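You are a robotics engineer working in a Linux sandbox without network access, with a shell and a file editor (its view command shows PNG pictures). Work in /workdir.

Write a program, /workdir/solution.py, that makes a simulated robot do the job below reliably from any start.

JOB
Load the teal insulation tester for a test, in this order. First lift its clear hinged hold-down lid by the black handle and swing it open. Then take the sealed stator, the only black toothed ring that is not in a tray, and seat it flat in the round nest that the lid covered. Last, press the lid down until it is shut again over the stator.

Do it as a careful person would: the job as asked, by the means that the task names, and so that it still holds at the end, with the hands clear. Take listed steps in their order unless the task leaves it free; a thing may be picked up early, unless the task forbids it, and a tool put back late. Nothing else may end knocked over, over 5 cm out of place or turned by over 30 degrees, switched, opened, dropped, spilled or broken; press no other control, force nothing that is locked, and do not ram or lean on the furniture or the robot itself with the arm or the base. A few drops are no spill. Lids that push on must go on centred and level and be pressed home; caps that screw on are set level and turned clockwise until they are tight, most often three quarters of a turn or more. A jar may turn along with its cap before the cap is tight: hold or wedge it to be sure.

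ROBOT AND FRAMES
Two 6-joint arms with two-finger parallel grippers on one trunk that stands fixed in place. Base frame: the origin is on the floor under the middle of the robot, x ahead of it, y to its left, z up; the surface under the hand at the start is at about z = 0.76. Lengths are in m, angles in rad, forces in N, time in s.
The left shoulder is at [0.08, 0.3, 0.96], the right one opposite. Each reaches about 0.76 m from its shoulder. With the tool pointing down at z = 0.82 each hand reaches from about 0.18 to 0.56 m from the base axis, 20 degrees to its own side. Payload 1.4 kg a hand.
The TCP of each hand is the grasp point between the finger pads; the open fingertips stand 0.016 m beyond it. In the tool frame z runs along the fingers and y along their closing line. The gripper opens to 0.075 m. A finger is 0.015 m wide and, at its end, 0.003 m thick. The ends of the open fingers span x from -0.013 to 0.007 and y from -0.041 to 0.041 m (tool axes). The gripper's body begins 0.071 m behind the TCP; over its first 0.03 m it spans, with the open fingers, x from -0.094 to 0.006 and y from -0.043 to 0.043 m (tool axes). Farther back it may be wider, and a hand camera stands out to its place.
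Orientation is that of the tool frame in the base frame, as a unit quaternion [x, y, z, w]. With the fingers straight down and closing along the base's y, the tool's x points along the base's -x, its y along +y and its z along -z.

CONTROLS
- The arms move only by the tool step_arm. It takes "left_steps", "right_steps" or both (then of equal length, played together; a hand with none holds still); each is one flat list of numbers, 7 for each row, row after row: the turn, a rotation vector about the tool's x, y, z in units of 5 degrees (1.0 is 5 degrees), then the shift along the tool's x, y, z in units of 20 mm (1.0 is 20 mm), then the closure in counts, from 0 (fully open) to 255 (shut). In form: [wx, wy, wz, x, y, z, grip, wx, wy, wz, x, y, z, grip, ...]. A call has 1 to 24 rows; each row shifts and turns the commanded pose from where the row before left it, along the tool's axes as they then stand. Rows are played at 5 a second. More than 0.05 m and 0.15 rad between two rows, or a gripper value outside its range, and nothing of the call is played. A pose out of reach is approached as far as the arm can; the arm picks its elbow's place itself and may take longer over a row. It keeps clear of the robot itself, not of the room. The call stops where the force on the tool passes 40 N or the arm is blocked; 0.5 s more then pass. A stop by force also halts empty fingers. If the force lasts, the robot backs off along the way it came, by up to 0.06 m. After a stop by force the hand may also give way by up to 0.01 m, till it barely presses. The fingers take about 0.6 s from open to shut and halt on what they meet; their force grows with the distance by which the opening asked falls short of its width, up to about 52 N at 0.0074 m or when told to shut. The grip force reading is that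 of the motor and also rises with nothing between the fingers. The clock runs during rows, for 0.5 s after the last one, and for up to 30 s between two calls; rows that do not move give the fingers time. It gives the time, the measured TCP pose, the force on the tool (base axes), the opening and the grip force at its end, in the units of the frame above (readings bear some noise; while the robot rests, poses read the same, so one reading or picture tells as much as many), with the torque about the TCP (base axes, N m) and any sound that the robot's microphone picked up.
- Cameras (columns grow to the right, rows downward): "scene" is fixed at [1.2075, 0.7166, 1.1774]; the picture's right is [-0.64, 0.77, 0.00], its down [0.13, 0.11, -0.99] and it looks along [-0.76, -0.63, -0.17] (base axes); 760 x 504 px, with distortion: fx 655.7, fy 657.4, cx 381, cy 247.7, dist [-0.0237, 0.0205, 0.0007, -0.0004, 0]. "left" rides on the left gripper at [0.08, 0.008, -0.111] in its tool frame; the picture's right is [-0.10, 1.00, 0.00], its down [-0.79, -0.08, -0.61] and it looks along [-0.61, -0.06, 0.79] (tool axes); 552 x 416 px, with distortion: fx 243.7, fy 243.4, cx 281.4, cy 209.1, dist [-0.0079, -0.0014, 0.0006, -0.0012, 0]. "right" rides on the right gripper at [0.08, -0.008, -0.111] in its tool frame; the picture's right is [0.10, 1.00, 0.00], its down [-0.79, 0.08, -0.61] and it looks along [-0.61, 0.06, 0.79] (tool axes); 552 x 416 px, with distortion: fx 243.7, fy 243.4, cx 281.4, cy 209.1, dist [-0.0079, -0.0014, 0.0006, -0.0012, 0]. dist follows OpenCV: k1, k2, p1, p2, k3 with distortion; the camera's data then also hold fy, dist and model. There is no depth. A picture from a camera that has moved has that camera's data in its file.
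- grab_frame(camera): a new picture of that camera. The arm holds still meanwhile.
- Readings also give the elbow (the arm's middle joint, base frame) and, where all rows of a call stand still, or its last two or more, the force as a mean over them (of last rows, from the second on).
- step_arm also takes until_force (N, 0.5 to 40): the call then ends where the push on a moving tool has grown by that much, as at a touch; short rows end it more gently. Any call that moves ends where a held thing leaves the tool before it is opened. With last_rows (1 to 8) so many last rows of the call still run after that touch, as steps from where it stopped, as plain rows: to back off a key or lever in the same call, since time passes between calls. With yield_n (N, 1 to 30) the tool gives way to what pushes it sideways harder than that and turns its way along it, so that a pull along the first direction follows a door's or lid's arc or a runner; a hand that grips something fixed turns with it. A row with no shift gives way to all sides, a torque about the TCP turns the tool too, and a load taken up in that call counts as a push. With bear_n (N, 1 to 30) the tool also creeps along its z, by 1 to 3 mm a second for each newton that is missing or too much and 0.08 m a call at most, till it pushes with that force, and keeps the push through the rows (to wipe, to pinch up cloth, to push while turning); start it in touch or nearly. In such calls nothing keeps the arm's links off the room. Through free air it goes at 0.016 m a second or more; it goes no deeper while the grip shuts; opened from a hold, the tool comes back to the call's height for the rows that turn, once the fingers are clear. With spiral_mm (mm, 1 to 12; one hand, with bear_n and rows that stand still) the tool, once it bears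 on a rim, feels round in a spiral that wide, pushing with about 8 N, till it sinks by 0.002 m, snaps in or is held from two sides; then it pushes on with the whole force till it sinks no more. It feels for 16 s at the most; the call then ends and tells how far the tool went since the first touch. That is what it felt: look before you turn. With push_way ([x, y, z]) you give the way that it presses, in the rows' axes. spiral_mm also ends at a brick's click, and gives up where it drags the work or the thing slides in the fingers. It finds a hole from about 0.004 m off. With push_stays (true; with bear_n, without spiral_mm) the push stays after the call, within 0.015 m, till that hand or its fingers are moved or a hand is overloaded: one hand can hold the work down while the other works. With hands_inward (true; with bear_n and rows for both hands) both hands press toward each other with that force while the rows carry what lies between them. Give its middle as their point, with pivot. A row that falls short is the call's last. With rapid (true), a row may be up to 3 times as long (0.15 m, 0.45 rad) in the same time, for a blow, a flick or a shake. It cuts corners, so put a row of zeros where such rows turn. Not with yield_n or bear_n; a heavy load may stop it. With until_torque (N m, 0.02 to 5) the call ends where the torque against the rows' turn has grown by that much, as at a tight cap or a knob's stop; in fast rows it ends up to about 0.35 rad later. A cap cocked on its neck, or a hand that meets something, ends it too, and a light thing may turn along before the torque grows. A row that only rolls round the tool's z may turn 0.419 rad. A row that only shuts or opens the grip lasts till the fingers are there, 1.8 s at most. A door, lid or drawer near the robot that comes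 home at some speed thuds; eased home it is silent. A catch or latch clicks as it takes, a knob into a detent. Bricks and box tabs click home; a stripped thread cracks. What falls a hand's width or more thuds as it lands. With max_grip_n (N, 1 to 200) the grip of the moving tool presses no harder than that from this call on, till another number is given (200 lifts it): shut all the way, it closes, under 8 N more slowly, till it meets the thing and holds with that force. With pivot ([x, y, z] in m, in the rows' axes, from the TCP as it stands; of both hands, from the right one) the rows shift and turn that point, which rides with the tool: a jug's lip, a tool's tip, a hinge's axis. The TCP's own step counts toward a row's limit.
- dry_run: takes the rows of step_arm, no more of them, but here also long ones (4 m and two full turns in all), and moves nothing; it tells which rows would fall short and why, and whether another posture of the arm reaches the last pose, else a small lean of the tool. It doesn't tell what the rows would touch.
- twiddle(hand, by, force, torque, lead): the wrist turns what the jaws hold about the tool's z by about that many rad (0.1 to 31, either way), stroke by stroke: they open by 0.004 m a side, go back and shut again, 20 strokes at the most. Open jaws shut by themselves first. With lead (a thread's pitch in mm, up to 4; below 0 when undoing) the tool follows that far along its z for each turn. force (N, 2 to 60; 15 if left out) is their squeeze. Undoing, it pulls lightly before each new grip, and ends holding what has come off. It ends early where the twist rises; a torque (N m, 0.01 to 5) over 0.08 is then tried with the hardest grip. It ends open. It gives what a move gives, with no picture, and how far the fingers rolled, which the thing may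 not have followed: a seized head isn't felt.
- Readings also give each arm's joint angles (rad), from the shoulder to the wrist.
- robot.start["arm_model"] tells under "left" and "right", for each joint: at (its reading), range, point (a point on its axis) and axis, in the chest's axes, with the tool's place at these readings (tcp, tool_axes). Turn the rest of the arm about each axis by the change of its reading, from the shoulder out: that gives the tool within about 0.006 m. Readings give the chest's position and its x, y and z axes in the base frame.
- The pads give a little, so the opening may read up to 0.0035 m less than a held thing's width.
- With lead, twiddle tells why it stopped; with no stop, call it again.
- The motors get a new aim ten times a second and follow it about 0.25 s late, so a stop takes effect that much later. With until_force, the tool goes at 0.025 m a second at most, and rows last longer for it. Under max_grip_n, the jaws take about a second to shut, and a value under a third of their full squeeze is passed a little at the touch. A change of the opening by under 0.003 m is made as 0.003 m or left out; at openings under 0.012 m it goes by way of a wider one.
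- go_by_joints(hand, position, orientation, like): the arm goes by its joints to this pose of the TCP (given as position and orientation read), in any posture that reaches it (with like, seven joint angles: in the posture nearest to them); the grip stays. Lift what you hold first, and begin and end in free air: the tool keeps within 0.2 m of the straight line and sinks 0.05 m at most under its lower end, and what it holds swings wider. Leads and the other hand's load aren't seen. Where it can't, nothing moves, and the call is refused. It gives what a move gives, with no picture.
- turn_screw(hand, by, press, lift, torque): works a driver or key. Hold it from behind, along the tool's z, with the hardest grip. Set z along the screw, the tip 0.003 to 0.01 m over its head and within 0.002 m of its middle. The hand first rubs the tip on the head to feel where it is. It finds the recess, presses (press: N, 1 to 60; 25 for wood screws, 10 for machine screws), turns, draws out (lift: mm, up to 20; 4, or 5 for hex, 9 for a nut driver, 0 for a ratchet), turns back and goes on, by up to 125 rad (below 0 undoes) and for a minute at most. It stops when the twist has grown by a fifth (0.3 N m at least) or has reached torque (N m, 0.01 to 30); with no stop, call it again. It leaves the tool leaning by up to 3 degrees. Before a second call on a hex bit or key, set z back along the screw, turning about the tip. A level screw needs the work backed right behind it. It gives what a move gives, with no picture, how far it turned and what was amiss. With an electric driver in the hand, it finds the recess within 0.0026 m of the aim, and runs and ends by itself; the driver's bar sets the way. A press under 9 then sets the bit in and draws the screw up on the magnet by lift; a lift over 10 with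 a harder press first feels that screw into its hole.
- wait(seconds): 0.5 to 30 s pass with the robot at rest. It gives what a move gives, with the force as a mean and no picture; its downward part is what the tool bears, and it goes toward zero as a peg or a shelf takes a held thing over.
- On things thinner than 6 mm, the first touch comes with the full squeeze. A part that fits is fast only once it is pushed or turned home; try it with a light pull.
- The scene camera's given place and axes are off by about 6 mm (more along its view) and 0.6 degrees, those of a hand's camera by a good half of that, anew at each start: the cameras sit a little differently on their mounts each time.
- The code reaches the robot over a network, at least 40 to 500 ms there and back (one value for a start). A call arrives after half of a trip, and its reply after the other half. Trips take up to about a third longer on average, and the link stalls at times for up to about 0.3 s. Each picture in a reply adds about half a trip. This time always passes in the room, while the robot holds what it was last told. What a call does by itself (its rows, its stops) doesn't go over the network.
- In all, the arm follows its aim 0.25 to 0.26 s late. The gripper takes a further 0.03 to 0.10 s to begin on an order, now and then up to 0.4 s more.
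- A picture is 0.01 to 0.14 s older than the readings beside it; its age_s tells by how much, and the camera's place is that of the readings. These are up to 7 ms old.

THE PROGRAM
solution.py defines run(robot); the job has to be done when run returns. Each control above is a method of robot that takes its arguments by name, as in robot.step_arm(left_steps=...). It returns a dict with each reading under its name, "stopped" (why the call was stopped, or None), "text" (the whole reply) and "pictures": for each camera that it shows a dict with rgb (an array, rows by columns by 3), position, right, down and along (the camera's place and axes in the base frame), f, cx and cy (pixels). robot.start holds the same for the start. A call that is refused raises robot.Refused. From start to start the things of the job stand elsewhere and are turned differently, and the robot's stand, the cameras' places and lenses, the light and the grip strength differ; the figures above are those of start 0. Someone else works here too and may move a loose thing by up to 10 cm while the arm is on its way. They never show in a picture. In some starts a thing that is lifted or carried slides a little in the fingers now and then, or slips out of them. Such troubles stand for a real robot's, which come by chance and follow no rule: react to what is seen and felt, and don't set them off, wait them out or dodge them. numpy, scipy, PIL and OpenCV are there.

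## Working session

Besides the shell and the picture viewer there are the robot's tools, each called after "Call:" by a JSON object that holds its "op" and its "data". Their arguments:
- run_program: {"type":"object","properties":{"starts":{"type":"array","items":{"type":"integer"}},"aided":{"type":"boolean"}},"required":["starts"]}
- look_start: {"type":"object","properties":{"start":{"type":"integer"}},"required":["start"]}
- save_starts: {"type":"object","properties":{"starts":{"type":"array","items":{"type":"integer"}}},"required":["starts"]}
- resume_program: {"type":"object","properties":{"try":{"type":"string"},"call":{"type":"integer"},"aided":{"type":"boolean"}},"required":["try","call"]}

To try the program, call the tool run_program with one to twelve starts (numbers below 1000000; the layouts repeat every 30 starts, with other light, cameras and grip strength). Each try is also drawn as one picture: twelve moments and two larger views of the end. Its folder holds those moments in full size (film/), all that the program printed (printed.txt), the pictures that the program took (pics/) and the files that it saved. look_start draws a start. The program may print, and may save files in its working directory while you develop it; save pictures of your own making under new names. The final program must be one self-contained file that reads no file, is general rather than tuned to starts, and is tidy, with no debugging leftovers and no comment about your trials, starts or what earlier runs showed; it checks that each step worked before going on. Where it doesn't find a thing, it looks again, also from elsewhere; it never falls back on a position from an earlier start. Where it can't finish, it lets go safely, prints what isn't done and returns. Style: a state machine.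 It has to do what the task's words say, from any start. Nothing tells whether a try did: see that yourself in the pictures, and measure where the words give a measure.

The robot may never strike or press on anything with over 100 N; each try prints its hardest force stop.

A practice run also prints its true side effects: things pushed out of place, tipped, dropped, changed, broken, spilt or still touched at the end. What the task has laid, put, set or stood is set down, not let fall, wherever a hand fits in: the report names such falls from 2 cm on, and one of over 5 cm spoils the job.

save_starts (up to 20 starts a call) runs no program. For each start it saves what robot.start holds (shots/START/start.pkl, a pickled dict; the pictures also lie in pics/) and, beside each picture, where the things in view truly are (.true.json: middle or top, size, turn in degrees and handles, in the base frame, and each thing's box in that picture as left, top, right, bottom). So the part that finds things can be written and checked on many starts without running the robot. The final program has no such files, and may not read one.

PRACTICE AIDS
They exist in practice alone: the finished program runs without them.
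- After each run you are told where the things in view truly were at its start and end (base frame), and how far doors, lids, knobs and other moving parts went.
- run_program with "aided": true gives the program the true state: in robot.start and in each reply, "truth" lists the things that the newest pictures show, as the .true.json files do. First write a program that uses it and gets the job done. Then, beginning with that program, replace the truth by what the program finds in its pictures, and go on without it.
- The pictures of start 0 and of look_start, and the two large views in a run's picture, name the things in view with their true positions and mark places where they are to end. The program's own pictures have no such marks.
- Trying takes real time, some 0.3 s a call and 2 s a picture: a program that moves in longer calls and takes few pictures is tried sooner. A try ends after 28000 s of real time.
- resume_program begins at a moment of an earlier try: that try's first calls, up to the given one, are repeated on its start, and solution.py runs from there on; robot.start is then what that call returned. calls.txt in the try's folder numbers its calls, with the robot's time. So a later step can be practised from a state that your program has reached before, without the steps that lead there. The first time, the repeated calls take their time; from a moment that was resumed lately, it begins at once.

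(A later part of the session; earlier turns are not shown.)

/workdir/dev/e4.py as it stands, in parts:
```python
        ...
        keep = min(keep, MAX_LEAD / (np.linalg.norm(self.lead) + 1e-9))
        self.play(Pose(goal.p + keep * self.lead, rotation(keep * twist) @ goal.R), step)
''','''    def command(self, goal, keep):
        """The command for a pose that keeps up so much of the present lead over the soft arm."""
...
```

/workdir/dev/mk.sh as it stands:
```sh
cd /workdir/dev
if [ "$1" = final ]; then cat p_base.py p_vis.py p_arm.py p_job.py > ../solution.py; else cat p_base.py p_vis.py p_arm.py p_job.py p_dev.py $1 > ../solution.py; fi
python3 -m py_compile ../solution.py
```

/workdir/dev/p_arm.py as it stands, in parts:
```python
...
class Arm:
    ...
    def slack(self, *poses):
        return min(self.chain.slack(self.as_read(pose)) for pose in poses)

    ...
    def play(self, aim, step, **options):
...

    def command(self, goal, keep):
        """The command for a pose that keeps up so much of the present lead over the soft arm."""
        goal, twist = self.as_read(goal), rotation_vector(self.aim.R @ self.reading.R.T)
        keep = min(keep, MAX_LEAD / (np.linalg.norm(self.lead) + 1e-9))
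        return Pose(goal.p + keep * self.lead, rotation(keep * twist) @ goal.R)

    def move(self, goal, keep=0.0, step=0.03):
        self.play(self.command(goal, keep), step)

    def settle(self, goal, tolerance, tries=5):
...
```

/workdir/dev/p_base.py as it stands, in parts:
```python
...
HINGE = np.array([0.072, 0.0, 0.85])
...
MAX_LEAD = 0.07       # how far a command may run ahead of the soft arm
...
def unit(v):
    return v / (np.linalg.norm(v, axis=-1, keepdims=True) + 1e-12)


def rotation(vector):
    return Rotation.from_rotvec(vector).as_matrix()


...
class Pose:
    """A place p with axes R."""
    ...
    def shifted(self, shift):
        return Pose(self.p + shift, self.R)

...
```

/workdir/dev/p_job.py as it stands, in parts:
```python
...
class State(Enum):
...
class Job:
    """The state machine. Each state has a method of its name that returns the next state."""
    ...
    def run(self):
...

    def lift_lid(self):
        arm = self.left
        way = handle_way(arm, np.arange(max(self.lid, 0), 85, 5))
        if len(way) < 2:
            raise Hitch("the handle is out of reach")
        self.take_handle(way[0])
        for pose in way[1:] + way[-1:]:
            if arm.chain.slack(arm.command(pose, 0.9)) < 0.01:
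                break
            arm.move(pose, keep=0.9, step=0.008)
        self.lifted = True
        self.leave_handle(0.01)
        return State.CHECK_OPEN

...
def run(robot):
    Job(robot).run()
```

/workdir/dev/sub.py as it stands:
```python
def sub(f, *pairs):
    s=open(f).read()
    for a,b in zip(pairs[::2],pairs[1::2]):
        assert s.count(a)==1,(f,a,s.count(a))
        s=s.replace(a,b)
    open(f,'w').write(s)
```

```bash
cd /workdir/dev; for s in 161 162 165; do echo "#### $s"; awk '/== LIFT_LID/{f=1} /== PUSH_LID/{f=0} f' ../runs/020_start$s/log.txt | cut -c1-260 | sed 's/  */ /g'; done
```

```text
#### 161
== LIFT_LID
take_handle:820 opening 0.032 -> 0.0321 0.1 pos [-148.5 34.7 968.4] 
take_handle:821 l t14 k0.0 pos [-107.2 9.8 930.8] err [ 1.5 -1.5 2.7] [ 0.3 -0.1 -0.1] lead [-1.5 1.5 -2.7] w 0.0321 0.2 F [0 0 2] 
take_handle:822 l t15 k0.0 pos [-79.7 0.9 907.7] err [-3.7 -0.1 0.1] [0.3 0.2 0.2] lead [ 3.7 0.1 -0.1] w 0.0321 0.0 F [-3 1 2] 
 look#2 take_handle:823 LID -0.0 ST [-231. -210. 760.] yaw 14.0 tilt 0
 fit tester 136 0.81 [ -2.3 4.7 814. ] tilt 1.3 yaw 0.4
 sight True error [ 10.3 -12.6 -11.7] [-1.6 3.9 2.7]
 lid -0.5
take_handle:829 l t16 k1 pos [-58.6 -5.4 897.1] err [ 1. -1.2 -0.3] [-0.2 0.2 0. ] lead [2.7 1.3 0.2] w 0.0321 0.0 F [-2 1 4] 
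take_handle:830 l t17 k1 pos [-35.6 -9.4 882.2] err [-0.6 2.6 0.2] [-0.1 -0. -0.1] lead [ 3.3 -1.3 0. ] w 0.0321 0.1 F [-4 2 1] 
take_handle:831 l t18 k1 pos [-33.8 -12. 882.7] err [ 1.2 -0. 0.7] [-0. -0.2 -0.2] lead [ 2.1 -1.3 -0.6] w 0.0321 0.0 F [-6 4 2] 
take_handle:832 opening 0 -> 0.0095 30.3 pos [-34.6 -12. 879.7] 
lift_lid:954 l t22 k0.9 pos [-32.8 -10.8 880.2] err [ -1. 1.2 -11. ] [1. 0.3 0.2] lead [ 3.6 -2.3 13.1] w 0.0095 29.6 F [ 0 -1 -6] 
lift_lid:954 l t23 k0.9 pos [-30.4 -10.7 886. ] err [ -2.6 1.3 -14.1] [1.2 1.4 0. ] lead [ 5.8 -3.4 26. ] w 0.0092 29.5 F [ 3 -3 -7] 
lift_lid:954 l t24 k0.9 pos [-25.4 -10.6 898.4] err [ -2.3 1.4 -10.2] [ 0.9 1.2 -0.3] lead [ 7.5 -4.4 33.6] w 0.0092 29.1 F [ 4 -3 -11] 
lift_lid:954 l t25 k0.9 pos [-17.6 -10.5 911.8] err [ 0. 1.5 -4.9] [ 0.9 -0.2 -0.2] lead [ 6.7 -5.4 35.1] w 0.0092 29.3 F [ 4 -4 -11] 
lift_lid:954 l t26 k0.9 pos [-11.2 -10.5 919.3] err [ 0.3 1.5 -5. ] [ 0.9 0.3 -0.4] lead [ 5.8 -6.3 36.6] w 0.0092 29.4 F [ 0 0 -10] 
lift_lid:954 l t27 k0.9 pos [ -5.7 -10.4 925.2] err [-1. 1.6 -6. ] [ 0.8 -0. -0.4] lead [ 6.2 -7.3 39. ] w 0.0095 29.8 F [ -2 1 -10] 
lift_lid:954 l t28 k0.9 pos [ 0.9 -10.6 930.8] err [-1.8 1.4 -6.8] [ 0.7 1.1 -0.6] lead [ 7.4 -7.9 41.9] w 0.0095 29.9 F [ -7 3 -12] 
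lift_lid:954 l t29 k0.9 pos [ 3.1 -10. 932.7] err [ -7.5 2. -10.6] [ 1. 2.4 -0.6] lead [14.1 -9.1 48.3] w 0.0095 28.6 F [ -6 3 -11] 
lift_lid:954 l t30 k0.9 pos [ 10.6 -10.1 938.2] err [ -8.3 1.9 -10.1] [ 1. 2.7 -0.5] lead [ 21. -10.1 53.6] w 0.0095 29.8 F [ -3 2 -10] 
lift_lid:954 l t32 k0.9 pos [ 21. -9.8 943.9] err [-6.7 2.2 -8.7] [ 0.6 2. -0.5] lead [ 25.6 -11.2 56.9] w 0.0092 30.0 F [ -9 4 -10] 
lift_lid:954 l t33 k0.9 pos [ 33. -10.5 949.5] err [-3.8 1.5 -6.5] [ 0.8 1.5 -0.6] lead [ 26.9 -11.6 57.7] w 0.0092 28.7 F [-10 6 -10] 
lift_lid:954 l t34 k0.9 pos [ 41.9 -10.1 952.3] err [-4.3 1.9 -6.4] [ 0.9 1.8 -0.5] lead [ 28.5 -12.3 58.4] w 0.0092 28.5 F [-11 5 -10] 
lift_lid:954 l t35 k0.9 pos [ 50.5 -10.1 954.7] err [-5.3 1.9 -5.8] [ 0.9 0.9 -0.5] lead [ 30.9 -12.9 58.4] w 0.0092 28.8 F [-5 3 -6] 
lift_lid:954 l t36 k0.9 pos [ 61.4 -10.6 956.2] err [-4. 1.4 -5.3] [ 0.6 1.5 -0.5] lead [ 31.8 -13. 57.8] w 0.0092 27.9 F [-12 5 -9] 
lift_lid:954 l t37 k0.9 pos [ 70.9 -12.1 957.5] err [-4.3 -0.1 -4.2] [ 0.6 1.2 -0.6] lead [ 33. -11.6 56.2] w 0.009 27.1 F [ 9 -1 1] 
 !! step_arm {'stopped in row 1 (left hand)': 'the arm was blocked; the commanded pose is now the measured one'}
LIFT_LID: the left arm was stopped: stopped in row 1 (left hand): the arm was blocked; the commanded pose is now the measured one
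withdraw:793 l t39 k0.0 pos [ 69.3 -11. 954.7] err [ 0. -0.1 0. ] [0. 0. 0.] lead [0. 0.1 0. ] w 0.0088 27.2 F [2 0 2] 
withdraw:795 opening 0.019799999999999998 -> 0.0199 0.0 pos [ 70.2 -11. 956.8] 
attempt:771 l t41 k0.0 pos [ 52.7 18.8 998.4] err [ 4.3 -2.8 -3.8] [-0. -0.2 1. ] lead [-4.3 2.8 3.8] w 0.0199 0.1 F [ 6 -2 1] 
withdraw:798 l t42 k0.0 pos [ 54.4 17.7 996.8] err [ 1.7 -1.1 -1.6] [-0.3 -0.2 0.3] lead [-1.7 1.1 1.6] w 0.0199 0.1 F [-3 1 -1] 
== CHECK_OPEN
inspections:805 l t46 k0.0 pos [-148.2 31.8 963.5] err [ 1.8 -3.2 -1.5] [-0.7 0.2 0.8] lead [-1.8 3.2 1.5] w 0.0199 0.1 F [ 4 -2 1] 
inspections:806 opening 0.075 -> 0.075 0.0 pos [-148.1 31.8 963.6] 
 look#3 inspections:807 LID 68.4 ST [-231. -210. 760.] yaw 14.0 tilt 0
 fit tester 205 0.72 [ 0.4 -5.7 809. ] tilt 1.5 yaw 359.5
 sight True error [ 6.2 -10.1 -11.6] [-0.9 2.6 3.1]
 lid 65.0
#### 162
== LIFT_LID
take_handle:820 opening 0.032 -> 0.0324 0.1 pos [-151.9 33.8 960.2] 
take_handle:821 l t14 k0.0 pos [-108.4 10.5 932.3] err [ 0.3 -0.8 4.3] [ 0.3 -0.6 -0.3] lead [-0.3 0.8 -4.3] w 0.0324 0.0 F [1 0 2] 
take_handle:822 l t14 k0.0 pos [-78.7 0.6 909.4] err [-2.8 -0.4 1.8] [ 0.5 0. -0.3] lead [ 2.8 0.4 -1.8] w 0.0324 0.0 F [-6 3 2] 
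 look#2 take_handle:823 LID -0.0 ST [-228. -145. 760.] yaw 3.0 tilt 0
 fit tester 102 0.7 [ -3.7 7.9 816.3] tilt 0.4 yaw 359.7
 sight True error [ 18.7 -6.4 -23.4] [ 3.3 4. -1.6]
 lid 0.0
take_handle:829 l t16 k1 pos [-59.8 -5. 898.2] err [-0.2 -0.8 0.8] [-0.3 -0.3 0.5] lead [ 3. 1.1 -2.7] w 0.0324 0.0 F [-5 1 2] 
take_handle:830 l t17 k1 pos [-33.5 -11.1 881.9] err [ 1.5 0.9 -0.1] [-0.2 0. -0.1] lead [ 1.5 0.3 -2.5] w 0.0324 0.1 F [-4 1 1] 
take_handle:832 opening 0 -> 0.0097 26.3 pos [-34. -11.5 880.4] 
lift_lid:954 l t20 k0.9 pos [-31.9 -11.6 880.3] err [ -0.1 0.4 -10.9] [0.9 0.4 0.2] lead [ 1.9 0.2 10. ] w 0.0097 25.4 F [ 2 -3 -4] 
lift_lid:954 l t22 k0.9 pos [-29.7 -11.9 883.6] err [ -1.9 0.1 -16.5] [ 1.2 1.3 -0.3] lead [ 3.6 0.1 25.6] w 0.0097 25.6 F [ 6 -3 -10] 
lift_lid:954 l t23 k0.9 pos [-23.2 -11.5 897.5] err [ -0.1 0.5 -11.1] [1. 0.6 0.1] lead [ 3.4 -0.4 34.2] w 0.0097 26.3 F [ 6 -4 -9] 
lift_lid:954 l t24 k0.9 pos [-14.7 -11.5 911.9] err [ 2.9 0.5 -4.8] [ 1.1 -0.8 0. ] lead [ 0.2 -0.8 35.5] w 0.0097 26.4 F [ 4 -4 -11] 
lift_lid:954 l t25 k0.9 pos [ -9.2 -11.5 917.1] err [ 2.2 0.5 -7.2] [ 1.1 -0.7 0. ] lead [-2.1 -1.2 39.2] w 0.0097 26.4 F [ 1 -3 -12] 
lift_lid:954 l t26 k0.9 pos [ -3.2 -11.4 921.8] err [ 1.5 0.6 -9.5] [ 1. 0.3 -0.3] lead [-3.4 -1.7 44.7] w 0.0097 26.8 F [ -4 -1 -14] 
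lift_lid:954 l t27 k0.9 pos [ 2.9 -11.2 926.9] err [ 0.2 0.8 -10.7] [ 0.9 0.3 -0.3] lead [-3.2 -2.3 50.9] w 0.0097 27.0 F [ -3 -1 -15] 
lift_lid:954 l t28 k0.9 pos [ 6.7 -11.2 929.5] err [ -3.9 0.8 -13.8] [ 1.1 2.2 -0.3] lead [ 1. -2.9 59.7] w 0.0097 26.4 F [ -9 0 -17] 
lift_lid:954 l t29 k0.9 pos [ 13.8 -11.3 936.1] err [ -5.2 0.7 -12.2] [ 0.9 2.6 -0.2] lead [ 6.1 -3.3 65.9] w 0.0097 27.2 F [ 12 -7 -10] 
lift_lid:954 l t30 k0.9 pos [ 21.6 -11.4 941.8] err [ -6.1 0.6 -10.8] [ 0.9 2.6 -0.2] lead [11.6 -3.5 70.1] w 0.0097 26.5 F [10 -4 -9] 
lift_lid:954 l t31 k0.9 pos [ 29.2 -11.1 946.6] err [-7.6 0.9 -9.4] [ 0.6 2.6 -0.4] lead [18.1 -4.1 72.6] w 0.0097 26.8 F [ -2 0 -11] 
lift_lid:954 l t32 k0.9 pos [ 40.5 -11. 952.9] err [-5.7 1. -5.8] [ 0.5 1.5 -0.3] lead [22. -4.6 71.1] w 0.0101 27.2 F [-14 5 -13] 
lift_lid:954 l t33 k0.9 pos [ 51.5 -11.4 957.7] err [-4.3 0.6 -2.8] [ 0.8 1.1 -0.5] lead [24.1 -4.8 66.8] w 0.0097 27.3 F [-17 6 -12] 
 !! step_arm {'stopped in row 2 (left hand)': 'the arm was blocked; the commanded pose is now the measured one'}
LIFT_LID: the left arm was stopped: stopped in row 2 (left hand): the arm was blocked; the commanded pose is now the measured one
withdraw:793 l t36 k0.0 pos [ 61.6 -12.9 958.9] err [-0.1 -0.1 0.1] [0. 0. 0.] lead [ 0.1 0.1 -0.1] w 0.0097 26.7 F [ 7 -3 3] 
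withdraw:795 opening 0.0207 -> 0.0207 0.1 pos [ 61.5 -13.2 958.9] 
attempt:771 l t38 k0.0 pos [ 36. 19.2 994.6] err [-0.4 -0.2 -8. ] [0. 1. 1.2] lead [0.4 0.2 8. ] w 0.0207 0.0 F [ 4 -1 1] 
withdraw:798 l t39 k0.0 pos [ 36.2 17.8 994.4] err [ 0.2 -1.4 -0.2] [-0.4 0.2 0.6] lead [-0.2 1.4 0.2] w 0.0207 0.2 F [12 -3 3] 
== CHECK_OPEN
inspections:805 l t42 k0.0 pos [-147.4 31.9 965.6] err [ 2.6 -3.1 0.6] [-0.6 0.5 1.1] lead [-2.6 3.1 -0.6] w 0.0207 0.0 F [ 2 -1 2] 
inspections:806 opening 0.075 -> 0.0749 0.1 pos [-148.6 32.7 965.2] 
 look#3 inspections:807 LID 63.6 ST [-228. -145. 760.] yaw 3.0 tilt 0
 fit tester 196 0.7 [ 4.3 -7. 808.8] tilt 0.4 yaw 0.2
 sight True error [ 15.4 0.2 -19.2] [ 3.6 4.3 -1.8]
 lid 63.0
#### 165
== LIFT_LID
take_handle:820 opening 0.032 -> 0.032 0.0 pos [-151.3 36. 966.1] 
take_handle:821 l t16 k0.0 pos [-108.3 11.3 931.8] err [ 0.4 -0. 3.7] [ 0.2 -0.2 0.1] lead [-0.4 0. -3.7] w 0.032 0.0 F [ 2 -2 2] 
take_handle:822 l t17 k0.0 pos [-81.8 2.2 907.4] err [-5.8 1.2 -0.2] [0.2 0.6 0.3] lead [ 5.8 -1.2 0.2] w 0.032 0.1 F [-3 2 2] 
 look#2 take_handle:823 LID -0.0 ST [-203. -226. 760.] yaw 40.0 tilt 0
 fit tester 145 0.8 [ 0.7 -5.6 803.5] tilt 1.2 yaw 0.7
 sight True error [-14.3 15.7 17.9] [-3.2 -3.6 -0.7]
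 lid 0.0
take_handle:829 l t19 k1 pos [-58.4 -4.5 898. ] err [ 1.1 -0.2 0.6] [ 0.6 -0.1 -0.3] lead [ 4.7 -1. -0.4] w 0.032 0.0 F [-5 3 2] 
take_handle:830 l t20 k1 pos [-34.9 -12.2 882.8] err [ 0.1 -0.2 0.8] [ 0.1 -0.1 0. ] lead [ 4.6 -0.8 -1.2] w 0.032 0.1 F [-4 1 2] 
take_handle:832 opening 0 -> 0.0099 26.5 pos [-35.3 -12.1 880.7] 
lift_lid:954 l t24 k0.9 pos [-36.2 -11.1 881.2] err [ -4.4 0.9 -10.1] [ 0.8 1.2 -0.7] lead [ 9. -1.7 10.9] w 0.0096 26.3 F [-6 2 -1] 
lift_lid:954 l t26 k0.9 pos [-37. -10.6 882.7] err [ -9.2 1.4 -17.4] [ 1.5 2.3 -0.4] lead [17.3 -3. 27.3] w 0.0096 26.1 F [-8 4 -3] 
lift_lid:954 l t27 k0.9 pos [-33.7 -9.9 896.3] err [-10.7 2.1 -12.4] [ 1.1 3.4 -0.6] lead [26.2 -4.8 36.9] w 0.0096 25.6 F [-8 3 -4] 
lift_lid:954 l t28 k0.9 pos [-22.7 -10. 918.4] err [-5.1 2. 1.7] [ 0.7 0.6 -0.5] lead [28.7 -6.3 31.5] w 0.0099 26.6 F [-14 6 -3] 
lift_lid:954 l t30 k0.9 pos [-15.6 -10.2 929.4] err [-4.2 1.8 5.1] [ 0.3 0.3 -0.8] lead [30. -7.5 23.2] w 0.0099 26.6 F [-15 8 -2] 
lift_lid:954 l t31 k0.9 pos [ -8.5 -10.5 938.6] err [-3.9 1.5 7.3] [ 0.1 0.1 -1.1] lead [30.9 -8.3 13.6] w 0.0099 26.6 F [-13 7 0] 
lift_lid:954 l t32 k0.9 pos [ -1.4 -12. 946. ] err [-4.1 0. 8.4] [ 0.2 -0.2 -1.2] lead [31.9 -7.5 3.8] w 0.0099 26.9 F [-9 5 5] 
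lift_lid:954 l t33 k0.9 pos [ 9.8 -12.2 952.5] err [-0.8 -0.2 9.2] [-0.3 -0.7 -0.8] lead [29.6 -6.5 -5.7] w 0.0102 28.2 F [-12 8 4] 
lift_lid:954 l t35 k0.9 pos [ 35.3 -14.2 960.9] err [16.3 -2.2 12.6] [-2. -3.1 1.9] lead [ 10.3 -3.7 -17.7] w 0.0122 7.0 F [-14 6 1] 
lift_lid:954 l t36 k0.9 pos [ 36.7 -14.2 961.4] err [ 8.9 -2.2 8.8] [-1.5 -2.4 1.4] lead [ 0.4 -1.2 -24.7] w 0.0122 3.5 F [-1 3 5] 
 !! step_arm {'stopped in row 1 (left hand)': 'the held thing left the tool; the commanded pose is now the measured one'}
LIFT_LID: the left arm was stopped: stopped in row 1 (left hand): the held thing left the tool; the commanded pose is now the measured one
withdraw:793 l t39 k0.0 pos [ 41. -15.6 956.8] err [-0.5 0.1 -0.1] [ 0.2 0.2 -0.5] lead [ 0.5 -0.1 0.1] w 0.0099 4.3 F [-2 0 0] 
withdraw:795 opening 0.020900000000000002 -> 0.0208 0.0 pos [ 41.5 -15.6 957.3] 
attempt:771 l t42 k0.0 pos [ 23.9 15.9 995.6] err [ 3.3 -1.3 -7.4] [0. 0.4 0.9] lead [-3.3 1.3 7.4] w 0.0208 0.0 F [ 8 -2 2] 
withdraw:798 l t42 k0.0 pos [ 24.1 15.9 993.5] err [ 0.2 0. -2.1] [0. 0.3 0.3] lead [-0.2 0. 2.1] w 0.0208 0.0 F [-5 2 -1] 
== CHECK_OPEN
inspections:805 l t47 k0.0 pos [-149.5 34.7 964. ] err [ 0.5 -0.3 -1. ] [-0.4 1. 0.7] lead [-0.5 0.3 1. ] w 0.0208 0.0 F [ 4 -4 2] 
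inspections:806 opening 0.075 -> 0.0749 0.1 pos [-150. 34.2 964.1] 
 look#3 inspections:807 LID 52.1 ST [-203. -226. 760.] yaw 40.0 tilt 0
 fit tester 207 0.71 [ -1.3 5.7 822.3] tilt 1.2 yaw 359.5
 sight True error [-11.3 11. 9.2] [-4.1 -2.9 -0.2]
 lid 51.0
== LIFT_LID
take_handle:820 opening 0.032 -> 0.033 0.1 pos [-147.2 29.6 955.4] 
take_handle:821 l t56 k0.0 pos [ -7.6 12.1 1035. ] err [-1.8 0.8 2.3] [ 0.5 -0.3 0.2] lead [ 1.8 -0.8 -2.3] w 0.033 0.0 F [ 1 -1 0] 
take_handle:822 l t57 k0.0 pos [ 8.9 3.1 1003.7] err [-1. 2.2 6.3] [ 0.3 -0.4 0.4] lead [ 1. -2.2 -6.3] w 0.033 0.1 F [0 0 2] 
 look#4 take_handle:823 LID 52.1 ST [-203. -226. 760.] yaw 40.0 tilt 0
 fit tester 113 0.72 [ -8.2 -9.5 810.1] tilt 1.0 yaw 359.7
 sight True error [-6.3 19.7 11.4] [-3.8 -3.8 0.1]
 lid 52.0
take_handle:829 l t59 k1 pos [ 17.3 -3. 977. ] err [-0.5 1.2 -2.8] [0.2 0.5 0. ] lead [ 1.4 -3.4 -3.5] w 0.033 0.1 F [ 5 -2 2] 
take_handle:830 l t61 k1 pos [ 30.1 -11.6 956.2] err [0.5 0.4 2.9] [-0.5 -0.3 -0.1] lead [ 0.9 -3.8 -6.4] w 0.033 0.1 F [-3 2 1] 
take_handle:831 l t62 k1 pos [ 29.3 -13.6 952.6] err [-0.3 -1.6 -0.7] [-0.3 0. 0. ] lead [ 1.2 -2.1 -5.7] w 0.033 0.2 F [ 4 -1 2] 
take_handle:832 opening 0 -> 0.0092 16.6 pos [ 29.2 -13.8 948.8] 
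lift_lid:954 l t66 k0.9 pos [ 31.3 -11.8 949.7] err [-7.4 0.2 -6.9] [ 0.8 1.6 -0.6] lead [ 8.6 -1.9 5.2] w 0.0092 6.0 F [-3 1 -1] 
lift_lid:954 l t68 k0.9 pos [ 36.8 -12.4 952.2] err [-11.3 -0.4 -6.9] [ 0.8 3.3 -0.3] lead [19.1 -1.3 11.6] w 0.0092 6.0 F [ 2 -1 1] 
lift_lid:954 l t69 k0.9 pos [ 54.7 -12.4 956.1] err [-3. -0.4 -4.7] [ 0.2 1.1 -0.3] lead [20.2 -0.7 15.1] w 0.0092 7.0 F [-12 3 -4] 
lift_lid:954 l t70 k0.9 pos [ 63.6 -12.2 956.7] err [-3.9 -0.2 -4.9] [ 0.6 0.5 -0.9] lead [22. -0.4 18.5] w 0.0092 4.2 F [ 2 -2 3] 
lift_lid:954 l t72 k0.9 pos [ 64.2 -12.8 957. ] err [-3.3 -0.8 -4.6] [ 0.5 0.6 -0.9] lead [23.1 0.5 21.2] w 0.0092 4.0 F [-10 3 -3] 
leave_handle:839 l t73 k0.0 pos [ 61. -12.5 957.7] err [-3.2 0.3 -9.3] [ 0.5 1.2 -0.2] lead [ 3.2 -0.3 9.3] w 0.0096 4.6 F [ 6 -2 0] 
leave_handle:840 opening 0.018 -> 0.0175 0.1 pos [ 62.2 -13.1 960.1] 
leave_handle:841 l t76 k1 pos [ 33.5 3.7 1016.4] err [ 5.2 -1.1 -2.3] [-0.2 -0.5 0.4] lead [-3.2 1.4 9.2] w 0.0175 0.1 F [ 4 -2 0] 
== CHECK_OPEN
inspections:805 l t80 k0.0 pos [-149.7 34. 962.9] err [ 0.3 -1. -2.1] [-0.4 1.1 0.5] lead [-0.3 1. 2.1] w 0.0175 0.0 F [ 5 -3 3] 
inspections:806 opening 0.075 -> 0.0749 0.2 pos [-150.6 34.7 962.1] 
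 look#5 inspections:807 LID 65.6 ST [-203. -226. 760.] yaw 40.0 tilt 0
 fit tester 202 0.68 [ 8.9 10.6 817.2] tilt 1.2 yaw 0.1
 sight True error [-12. 10.1 9.4] [-4.1 -2.6 0.1]
 lid 66.5
```

```bash
cd /workdir/dev; cp p_base.py p_vis.py p_arm.py p_job.py bak/; cat > e7.py <<'EOF'
from sub import sub
sub('p_job.py',
'''        for pose in way[1:] + way[-1:]:
            if arm.chain.slack(arm.command(pose, 0.9)) < 0.01:
                break
            arm.move(pose, keep=0.9, step=0.008)
''',
'''        lead = 0
        for before, pose in zip(way, way[1:] + way[-1:]):
            along = unit(np.cross(Y, pose.p - HINGE))
            lead = min(0.9 * (lead + (before.p - arm.pose.p) @ along), MAX_LEAD)
            if arm.slack(pose.shifted(lead * along)) < 0.01:
                break
            arm.move(pose.shifted(lead * along), step=0.008)
''',
'''    def lift_lid(self):
''', '''    def lift_lid(self):
        """Lift the handle as far as the arm can follow it. The command leads only along its arc."""
''')
sub('p_arm.py',
'''    def command(self, goal, keep):
        """The command for a pose that keeps up so much of the present lead over the soft arm."""
''', '''    def move(self, goal, keep=0.0, step=0.03):
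        """Go to a pose, keeping up so much of the present lead over the soft arm."""
''',
'''        return Pose(goal.p + keep * self.lead, rotation(keep * twist) @ goal.R)

    def move(self, goal, keep=0.0, step=0.03):
        self.play(self.command(goal, keep), step)
''', '''        self.play(Pose(goal.p + keep * self.lead, rotation(keep * twist) @ goal.R), step)
''')
EOF
python3 e7.py
cat > t_lift.py <<'EOF'

def main(robot):
    j = Job(robot)
    j.find_stator = lambda: State.DONE
    j.run()
EOF
sh mk.sh t_lift.py
```

```text
(no output)
```

Call:
{"op": "run_program", "data": {"starts": [161,162,165,169,120,160], "aided": true}}

```text
start 161: the program ran to its end; ended at 67 s after 54 calls; force stops 0; side effects: none; picture: runs/021_start161/film.png
truly, at the start (base frame, m): tester lid middle [0.542, 0.065, 0.847], turned to -0.0 degrees (shut 0.0, open 95.0); sealed stator middle [0.314, -0.145, 0.773], turned 14.0 degrees; tester nest top [0.545, 0.065, 0.812], turned -90.0 degrees; ink pad middle [0.485, 0.365, 0.768], turned -90.0 degrees; marker pen middle [0.47, 0.235, 0.769], turned -8.0 degrees; pad of batch slips middle [0.325, 0.24, 0.764], turned -86.0 degrees; rubber stamp middle [0.31, 0.39, 0.799], turned -86.0 degrees; rag middle [0.33, -0.422, 0.769], its own corners [[0.25, -0.411, 0.761], [0.256, -0.497, 0.77], [0.418, -0.413, 0.766], [0.397, -0.359, 0.76]], 58% lying open; drip pan middle [0.527, -0.39, 0.768], turned -88.0 degrees; grooved block middle [0.31, -0.458, 0.765], turned -63.0 degrees; nozzle cap middle [0.52, -0.45, 0.784], turned -90.0 degrees; test button middle [0.51, -0.08, 0.814], slid to -0.0 (shut 0.0, open 0.004); contact pad middle [0.545, 0.065, 0.837], slid to -0.0 (shut 0.0, open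 0.003); insulation tester cord middle [0.683, 0.27, 0.769]; sealant tube middle [0.378, -0.585, 0.77], turned 122.0 degrees; tester power switch middle [0.558, -0.03, 0.822], turned to -0.0 degrees (shut 0.0, open 50.0)
truly, at the end (base frame, m): tester lid middle [0.621, 0.065, 0.925], turned to 95.0 degrees (shut 0.0, open 95.0); sealed stator middle [0.314, -0.145, 0.773], turned 14.0 degrees; tester nest top [0.545, 0.065, 0.812], turned -90.0 degrees; rag middle [0.33, -0.422, 0.769], its own corners [[0.25, -0.411, 0.761], [0.256, -0.497, 0.77], [0.418, -0.413, 0.766], [0.397, -0.359, 0.76]], 58% lying open; rubber stamp middle [0.31, 0.39, 0.799], turned -86.0 degrees; grooved block middle [0.31, -0.458, 0.765], turned -63.0 degrees; pad of batch slips middle [0.325, 0.24, 0.764], turned -86.0 degrees; ink pad middle [0.485, 0.365, 0.768], turned -90.0 degrees; sealant tube middle [0.378, -0.585, 0.77], turned 122.0 degrees; nozzle cap middle [0.52, -0.45, 0.784], turned -90.0 degrees; marker pen middle [0.47, 0.235, 0.769], turned -8.0 degrees; drip pan middle [0.527, -0.39, 0.768], turned -88.0 degrees; bare stator middle [0.34, -0.754, 0.802], turned -90.0 degrees; bare stator middle [0.338, -0.756, 0.774], turned -109.0 degrees; contact pad middle [0.61, 0.065, 0.923], slid to -0.0 (shut 0.0, open 0.003); bare stator middle [0.448, -0.756, 0.774], turned -58.0 degrees
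truly, parts that move: tester lid turns from 0 (shut) to 95 (open) degrees: -0 at the start, -0 to 95 on the way, 95 at the end; test button slides from 0 (shut) to 4 (open) mm: -0 at the start, -0 to -0 on the way, -0 at the end; contact pad slides from 0 (shut) to 3 (open) mm: -0 at the start, -0 to -0 on the way, -0 at the end; tester power switch turns from 0 (shut) to 50 (open) degrees: -0 at the start, -0 to -0 on the way, -0 at the end; solvent spray trigger turns from 0 (shut) to 20 (open) degrees: -0 at the start, -0 to -0 on the way, -0 at the end
Not done: seat the stator

start 162: the program ran to its end; ended at 66 s after 53 calls; force stops 0; side effects: none; picture: runs/021_start162/film.png
truly, at the start (base frame, m): tester lid middle [0.592, 0.065, 0.847], turned to -0.0 degrees (shut 0.0, open 95.0); sealed stator middle [0.367, -0.08, 0.773], turned -42.0 degrees; tester nest top [0.595, 0.065, 0.812], turned -90.0 degrees; rubber stamp middle [0.36, 0.39, 0.799], turned -86.0 degrees; pad of batch slips middle [0.375, 0.24, 0.764], turned -86.0 degrees; rag middle [0.38, -0.422, 0.769], its own corners [[0.3, -0.411, 0.761], [0.306, -0.497, 0.77], [0.468, -0.413, 0.766], [0.447, -0.359, 0.76]], 58% lying open; ink pad middle [0.535, 0.365, 0.768], turned -90.0 degrees; marker pen middle [0.52, 0.235, 0.769], turned -8.0 degrees; grooved block middle [0.36, -0.458, 0.765], turned -63.0 degrees; drip pan middle [0.577, -0.39, 0.768], turned -88.0 degrees; nozzle cap middle [0.57, -0.45, 0.784], turned -90.0 degrees; test button middle [0.56, -0.08, 0.814], slid to -0.0 (shut 0.0, open 0.004); contact pad middle [0.595, 0.065, 0.837], slid to -0.0 (shut 0.0, open 0.003); sealant tube middle [0.428, -0.585, 0.77], turned 122.0 degrees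; tester power switch middle [0.608, -0.03, 0.822], turned to -0.0 degrees (shut 0.0, open 50.0); insulation tester cord middle [0.733, 0.27, 0.769]
truly, at the end (base frame, m): tester lid middle [0.671, 0.065, 0.925], turned to 95.0 degrees (shut 0.0, open 95.0); sealed stator middle [0.367, -0.08, 0.773], turned -42.0 degrees; tester nest top [0.595, 0.065, 0.812], turned -90.0 degrees; rag middle [0.38, -0.422, 0.769], its own corners [[0.3, -0.411, 0.761], [0.306, -0.497, 0.77], [0.468, -0.413, 0.766], [0.447, -0.359, 0.76]], 58% lying open; grooved block middle [0.36, -0.458, 0.765], turned -63.0 degrees; rubber stamp middle [0.36, 0.39, 0.799], turned -86.0 degrees; pad of batch slips middle [0.375, 0.24, 0.764], turned -86.0 degrees; sealant tube middle [0.428, -0.585, 0.77], turned 122.0 degrees; ink pad middle [0.535, 0.365, 0.768], turned -90.0 degrees; marker pen middle [0.52, 0.235, 0.769], turned -8.0 degrees; nozzle cap middle [0.57, -0.45, 0.784], turned -90.0 degrees; drip pan middle [0.577, -0.39, 0.768], turned -88.0 degrees; bare stator middle [0.39, -0.754, 0.802], turned -90.0 degrees; bare stator middle [0.388, -0.756, 0.774], turned -109.0 degrees; bare stator middle [0.498, -0.756, 0.774], turned -58.0 degrees; contact pad middle [0.66, 0.065, 0.923], slid to -0.0 (shut 0.0, open 0.003)
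truly, parts that move: tester lid turns from 0 (shut) to 95 (open) degrees: -0 at the start, -0 to 95 on the way, 95 at the end; test button slides from 0 (shut) to 4 (open) mm: -0 at the start, -0 to -0 on the way, -0 at the end; contact pad slides from 0 (shut) to 3 (open) mm: -0 at the start, -0 to -0 on the way, -0 at the end; tester power switch turns from 0 (shut) to 50 (open) degrees: -0 at the start, -0 to -0 on the way, -0 at the end
Not done: seat the stator

start 165: the program ran to its end; ended at 80 s after 57 calls; force stops 0; side effects: none; picture: runs/021_start165/film.png
truly, at the start (base frame, m): tester lid middle [0.542, 0.065, 0.847], turned to -0.0 degrees (shut 0.0, open 95.0); sealed stator middle [0.342, -0.161, 0.773], turned -95.0 degrees; tester nest top [0.545, 0.065, 0.812], turned -90.0 degrees; pad of batch slips middle [0.325, 0.24, 0.764], turned -86.0 degrees; ink pad middle [0.485, 0.365, 0.768], turned -90.0 degrees; rubber stamp middle [0.31, 0.39, 0.799], turned -86.0 degrees; marker pen middle [0.47, 0.235, 0.769], turned -8.0 degrees; rag middle [0.33, -0.422, 0.769], its own corners [[0.25, -0.411, 0.761], [0.256, -0.497, 0.77], [0.418, -0.413, 0.766], [0.397, -0.359, 0.76]], 58% lying open; drip pan middle [0.527, -0.39, 0.768], turned -88.0 degrees; grooved block middle [0.31, -0.458, 0.765], turned -63.0 degrees; nozzle cap middle [0.52, -0.45, 0.784], turned -90.0 degrees; test button middle [0.51, -0.08, 0.814], slid to -0.0 (shut 0.0, open 0.004); contact pad middle [0.545, 0.065, 0.837], slid to -0.0 (shut 0.0, open 0.003); sealant tube middle [0.378, -0.585, 0.77], turned 122.0 degrees; insulation tester cord middle [0.683, 0.27, 0.769]; tester power switch middle [0.558, -0.03, 0.822], turned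 to -0.0 degrees (shut 0.0, open 50.0)
truly, at the end (base frame, m): tester lid middle [0.621, 0.065, 0.925], turned to 94.8 degrees (shut 0.0, open 95.0); sealed stator middle [0.342, -0.161, 0.773], turned -95.0 degrees; tester nest top [0.545, 0.065, 0.812], turned -90.0 degrees; rag middle [0.33, -0.422, 0.769], its own corners [[0.25, -0.411, 0.761], [0.256, -0.497, 0.77], [0.418, -0.413, 0.766], [0.397, -0.359, 0.76]], 58% lying open; grooved block middle [0.31, -0.458, 0.765], turned -63.0 degrees; rubber stamp middle [0.31, 0.39, 0.799], turned -86.0 degrees; pad of batch slips middle [0.325, 0.24, 0.764], turned -86.0 degrees; marker pen middle [0.47, 0.235, 0.769], turned -8.0 degrees; ink pad middle [0.485, 0.365, 0.768], turned -90.0 degrees; sealant tube middle [0.378, -0.585, 0.77], turned 122.0 degrees; nozzle cap middle [0.52, -0.45, 0.784], turned -90.0 degrees; drip pan middle [0.527, -0.39, 0.768], turned -88.0 degrees; contact pad middle [0.61, 0.065, 0.923], slid to -0.0 (shut 0.0, open 0.003); bare stator middle [0.34, -0.754, 0.802], turned -90.0 degrees; bare stator middle [0.338, -0.756, 0.774], turned -109.0 degrees; insulation tester plug middle [0.71, 0.383, 0.835], turned 0.0 degrees
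truly, parts that move: tester lid turns from 0 (shut) to 95 (open) degrees: -0 at the start, -0 to 95 on the way, 94.8 at the end; test button slides from 0 (shut) to 4 (open) mm: -0 at the start, -0 to -0 on the way, -0 at the end; contact pad slides from 0 (shut) to 3 (open) mm: -0 at the start, -0 to -0 on the way, -0 at the end; tester power switch turns from 0 (shut) to 50 (open) degrees: -0 at the start, -0 to -0 on the way, -0 at the end; solvent spray trigger turns from 0 (shut) to 20 (open) degrees: -0 at the start, -0 to -0 on the way, -0 at the end
Not done: seat the stator

start 169: the program ran to its end; ended at 84 s after 56 calls; force stops 0; side effects: none; picture: runs/021_start169/film.png
truly, at the start (base frame, m): tester lid middle [0.492, 0.115, 0.847], turned to -0.0 degrees (shut 0.0, open 95.0); sealed stator middle [0.258, 0.076, 0.773], turned -8.0 degrees; tester nest top [0.495, 0.115, 0.812], turned -90.0 degrees; marker pen middle [0.42, 0.285, 0.769], turned -8.0 degrees; drip pan middle [0.477, -0.34, 0.768], turned -88.0 degrees; nozzle cap middle [0.47, -0.4, 0.784], turned -90.0 degrees; ink pad middle [0.435, 0.415, 0.768], turned -90.0 degrees; pad of batch slips middle [0.275, 0.29, 0.764], turned -86.0 degrees; rag middle [0.28, -0.372, 0.769], its own corners [[0.2, -0.361, 0.761], [0.206, -0.447, 0.77], [0.368, -0.363, 0.766], [0.347, -0.309, 0.76]], 58% lying open; contact pad middle [0.495, 0.115, 0.837], slid to -0.0 (shut 0.0, open 0.003); rubber stamp middle [0.26, 0.44, 0.799], turned -86.0 degrees; insulation tester cord middle [0.633, 0.32, 0.769]; sealant tube middle [0.328, -0.535, 0.77], turned 122.0 degrees; test button middle [0.46, -0.03, 0.814], slid to -0.0 (shut 0.0, open 0.004); parts brush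 middle [0.67, -0.3, 0.777], turned -82.0 degrees; insulation tester middle [0.53, 0.06, 0.827], turned -90.0 degrees
truly, at the end (base frame, m): tester lid middle [0.571, 0.115, 0.925], turned to 95.0 degrees (shut 0.0, open 95.0); sealed stator middle [0.258, 0.076, 0.773], turned -8.0 degrees; tester nest top [0.495, 0.115, 0.812], turned -90.0 degrees; sealant tube middle [0.328, -0.535, 0.77], turned 122.0 degrees; rag middle [0.28, -0.372, 0.769], its own corners [[0.2, -0.361, 0.761], [0.206, -0.447, 0.77], [0.368, -0.363, 0.766], [0.347, -0.309, 0.76]], 58% lying open; marker pen middle [0.42, 0.285, 0.769], turned -8.0 degrees; nozzle cap middle [0.47, -0.4, 0.784], turned -90.0 degrees; pad of batch slips middle [0.275, 0.29, 0.764], turned -86.0 degrees; ink pad middle [0.435, 0.415, 0.768], turned -90.0 degrees; rubber stamp middle [0.26, 0.44, 0.799], turned -86.0 degrees; drip pan middle [0.477, -0.34, 0.768], turned -88.0 degrees; contact pad middle [0.56, 0.115, 0.923], slid to -0.0 (shut 0.0, open 0.003); bare stator middle [0.29, -0.704, 0.802], turned -90.0 degrees; bare stator middle [0.398, -0.706, 0.774], turned -58.0 degrees; bare stator middle [0.288, -0.706, 0.774], turned -109.0 degrees; bare stator middle [0.51, -0.705, 0.802], turned 160.0 degrees
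truly, parts that move: tester lid turns from 0 (shut) to 95 (open) degrees: -0 at the start, -0 to 95 on the way, 95 at the end; contact pad slides from 0 (shut) to 3 (open) mm: -0 at the start, -0 to -0 on the way, -0 at the end; test button slides from 0 (shut) to 4 (open) mm: -0 at the start, -0 to -0 on the way, -0 at the end; tester power switch turns from 0 (shut) to 50 (open) degrees: -0 at the start, -0 to -0 on the way, -0 at the end; solvent spray trigger turns from 0 (shut) to 20 (open) degrees: -0 at the start, -0 to -0 on the way, -0 at the end
Not done: seat the stator

start 120: the program ran to its end; ended at 74 s after 54 calls; force stops 0; side effects: none; picture: runs/021_start120/film.png
truly, at the start (base frame, m): tester lid middle [0.542, 0.065, 0.847], turned to -0.0 degrees (shut 0.0, open 95.0); sealed stator middle [0.349, -0.023, 0.773], turned 28.0 degrees; tester nest top [0.545, 0.065, 0.812], turned -90.0 degrees; ink pad middle [0.485, 0.365, 0.768], turned -90.0 degrees; marker pen middle [0.47, 0.235, 0.769], turned -8.0 degrees; pad of batch slips middle [0.325, 0.24, 0.764], turned -86.0 degrees; rubber stamp middle [0.31, 0.39, 0.799], turned -86.0 degrees; rag middle [0.33, -0.422, 0.769], its own corners [[0.25, -0.411, 0.761], [0.256, -0.497, 0.77], [0.418, -0.413, 0.766], [0.397, -0.359, 0.76]], 58% lying open; drip pan middle [0.527, -0.39, 0.768], turned -88.0 degrees; grooved block middle [0.31, -0.458, 0.765], turned -63.0 degrees; nozzle cap middle [0.52, -0.45, 0.784], turned -90.0 degrees; test button middle [0.51, -0.08, 0.814], slid to -0.0 (shut 0.0, open 0.004); contact pad middle [0.545, 0.065, 0.837], slid to -0.0 (shut 0.0, open 0.003); insulation tester cord middle [0.683, 0.27, 0.769]; sealant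 tube middle [0.378, -0.585, 0.77], turned 122.0 degrees; tester power switch middle [0.558, -0.03, 0.822], turned to -0.0 degrees (shut 0.0, open 50.0)
truly, at the end (base frame, m): tester lid middle [0.621, 0.065, 0.925], turned to 95.0 degrees (shut 0.0, open 95.0); sealed stator middle [0.349, -0.023, 0.773], turned 28.0 degrees; tester nest top [0.545, 0.065, 0.812], turned -90.0 degrees; rag middle [0.33, -0.422, 0.769], its own corners [[0.25, -0.411, 0.761], [0.256, -0.497, 0.77], [0.418, -0.413, 0.766], [0.397, -0.359, 0.76]], 58% lying open; grooved block middle [0.31, -0.458, 0.765], turned -63.0 degrees; rubber stamp middle [0.31, 0.39, 0.799], turned -86.0 degrees; pad of batch slips middle [0.325, 0.24, 0.764], turned -86.0 degrees; sealant tube middle [0.378, -0.585, 0.77], turned 122.0 degrees; ink pad middle [0.485, 0.365, 0.768], turned -90.0 degrees; nozzle cap middle [0.52, -0.45, 0.784], turned -90.0 degrees; marker pen middle [0.47, 0.235, 0.769], turned -8.0 degrees; drip pan middle [0.527, -0.39, 0.768], turned -88.0 degrees; bare stator middle [0.34, -0.754, 0.802], turned -90.0 degrees; bare stator middle [0.338, -0.756, 0.774], turned -109.0 degrees; bare stator middle [0.448, -0.756, 0.774], turned -58.0 degrees; contact pad middle [0.61, 0.065, 0.923], slid to -0.0 (shut 0.0, open 0.003)
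truly, parts that move: tester lid turns from 0 (shut) to 95 (open) degrees: -0 at the start, -0 to 95 on the way, 95 at the end; test button slides from 0 (shut) to 4 (open) mm: -0 at the start, -0 to -0 on the way, -0 at the end; contact pad slides from 0 (shut) to 3 (open) mm: -0 at the start, -0 to -0 on the way, -0 at the end; tester power switch turns from 0 (shut) to 50 (open) degrees: -0 at the start, -0 to -0 on the way, -0 at the end; solvent spray trigger turns from 0 (shut) to 20 (open) degrees: -0 at the start, -0 to -0 on the way, -0 at the end
Not done: seat the stator

start 160: the program ran to its end; ended at 74 s after 56 calls; force stops 0; side effects: none; picture: runs/021_start160/film.png
truly, at the start (base frame, m): tester lid middle [0.492, 0.015, 0.847], turned to -0.0 degrees (shut 0.0, open 95.0); sealed stator middle [0.24, -0.169, 0.773], turned -38.0 degrees; tester nest top [0.495, 0.015, 0.812], turned -90.0 degrees; ink pad middle [0.435, 0.315, 0.768], turned -90.0 degrees; marker pen middle [0.42, 0.185, 0.769], turned -8.0 degrees; rubber stamp middle [0.26, 0.34, 0.799], turned -86.0 degrees; test button middle [0.46, -0.13, 0.814], slid to -0.0 (shut 0.0, open 0.004); drip pan middle [0.477, -0.44, 0.768], turned -88.0 degrees; pad of batch slips middle [0.275, 0.19, 0.764], turned -86.0 degrees; nozzle cap middle [0.47, -0.5, 0.784], turned -90.0 degrees; rag middle [0.28, -0.472, 0.769], its own corners [[0.2, -0.461, 0.761], [0.206, -0.547, 0.77], [0.368, -0.463, 0.766], [0.347, -0.409, 0.76]], 58% lying open; tester power switch middle [0.508, -0.08, 0.822], turned to -0.0 degrees (shut 0.0, open 50.0); insulation tester cord middle [0.633, 0.22, 0.769]; contact pad middle [0.495, 0.015, 0.837], slid to -0.0 (shut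 0.0, open 0.003); parts brush middle [0.67, -0.4, 0.777], turned -82.0 degrees; solvent spray middle [0.705, -0.265, 0.895], turned -82.0 degrees
truly, at the end (base frame, m): tester lid middle [0.571, 0.015, 0.925], turned to 95.0 degrees (shut 0.0, open 95.0); sealed stator middle [0.24, -0.169, 0.773], turned -38.0 degrees; tester nest top [0.495, 0.015, 0.812], turned -90.0 degrees; rag middle [0.28, -0.472, 0.769], its own corners [[0.2, -0.461, 0.761], [0.206, -0.547, 0.77], [0.368, -0.463, 0.766], [0.347, -0.409, 0.76]], 58% lying open; rubber stamp middle [0.26, 0.34, 0.799], turned -86.0 degrees; ink pad middle [0.435, 0.315, 0.768], turned -90.0 degrees; grooved block middle [0.26, -0.508, 0.765], turned -63.0 degrees; nozzle cap middle [0.47, -0.5, 0.784], turned -90.0 degrees; drip pan middle [0.477, -0.44, 0.768], turned -88.0 degrees; marker pen middle [0.42, 0.185, 0.769], turned -8.0 degrees; pad of batch slips middle [0.275, 0.19, 0.764], turned -86.0 degrees; sealant tube middle [0.328, -0.635, 0.77], turned 122.0 degrees; insulation tester plug middle [0.66, 0.333, 0.835], turned 0.0 degrees; insulation tester cord middle [0.633, 0.22, 0.769]; contact pad middle [0.56, 0.015, 0.923], slid to -0.0 (shut 0.0, open 0.003); test button middle [0.46, -0.13, 0.814], slid to -0.0 (shut 0.0, open 0.004)
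truly, parts that move: tester lid turns from 0 (shut) to 95 (open) degrees: -0 at the start, -0 to 95 on the way, 95 at the end; test button slides from 0 (shut) to 4 (open) mm: -0 at the start, -0 to -0 on the way, -0 at the end; tester power switch turns from 0 (shut) to 50 (open) degrees: -0 at the start, -0 to -0 on the way, -0 at the end; contact pad slides from 0 (shut) to 3 (open) mm: -0 at the start, -0 to -0 on the way, -0 at the end; solvent spray trigger turns from 0 (shut) to 20 (open) degrees: -0 at the start, -0 to -0 on the way, -0 at the end
Not done: seat the stator
```

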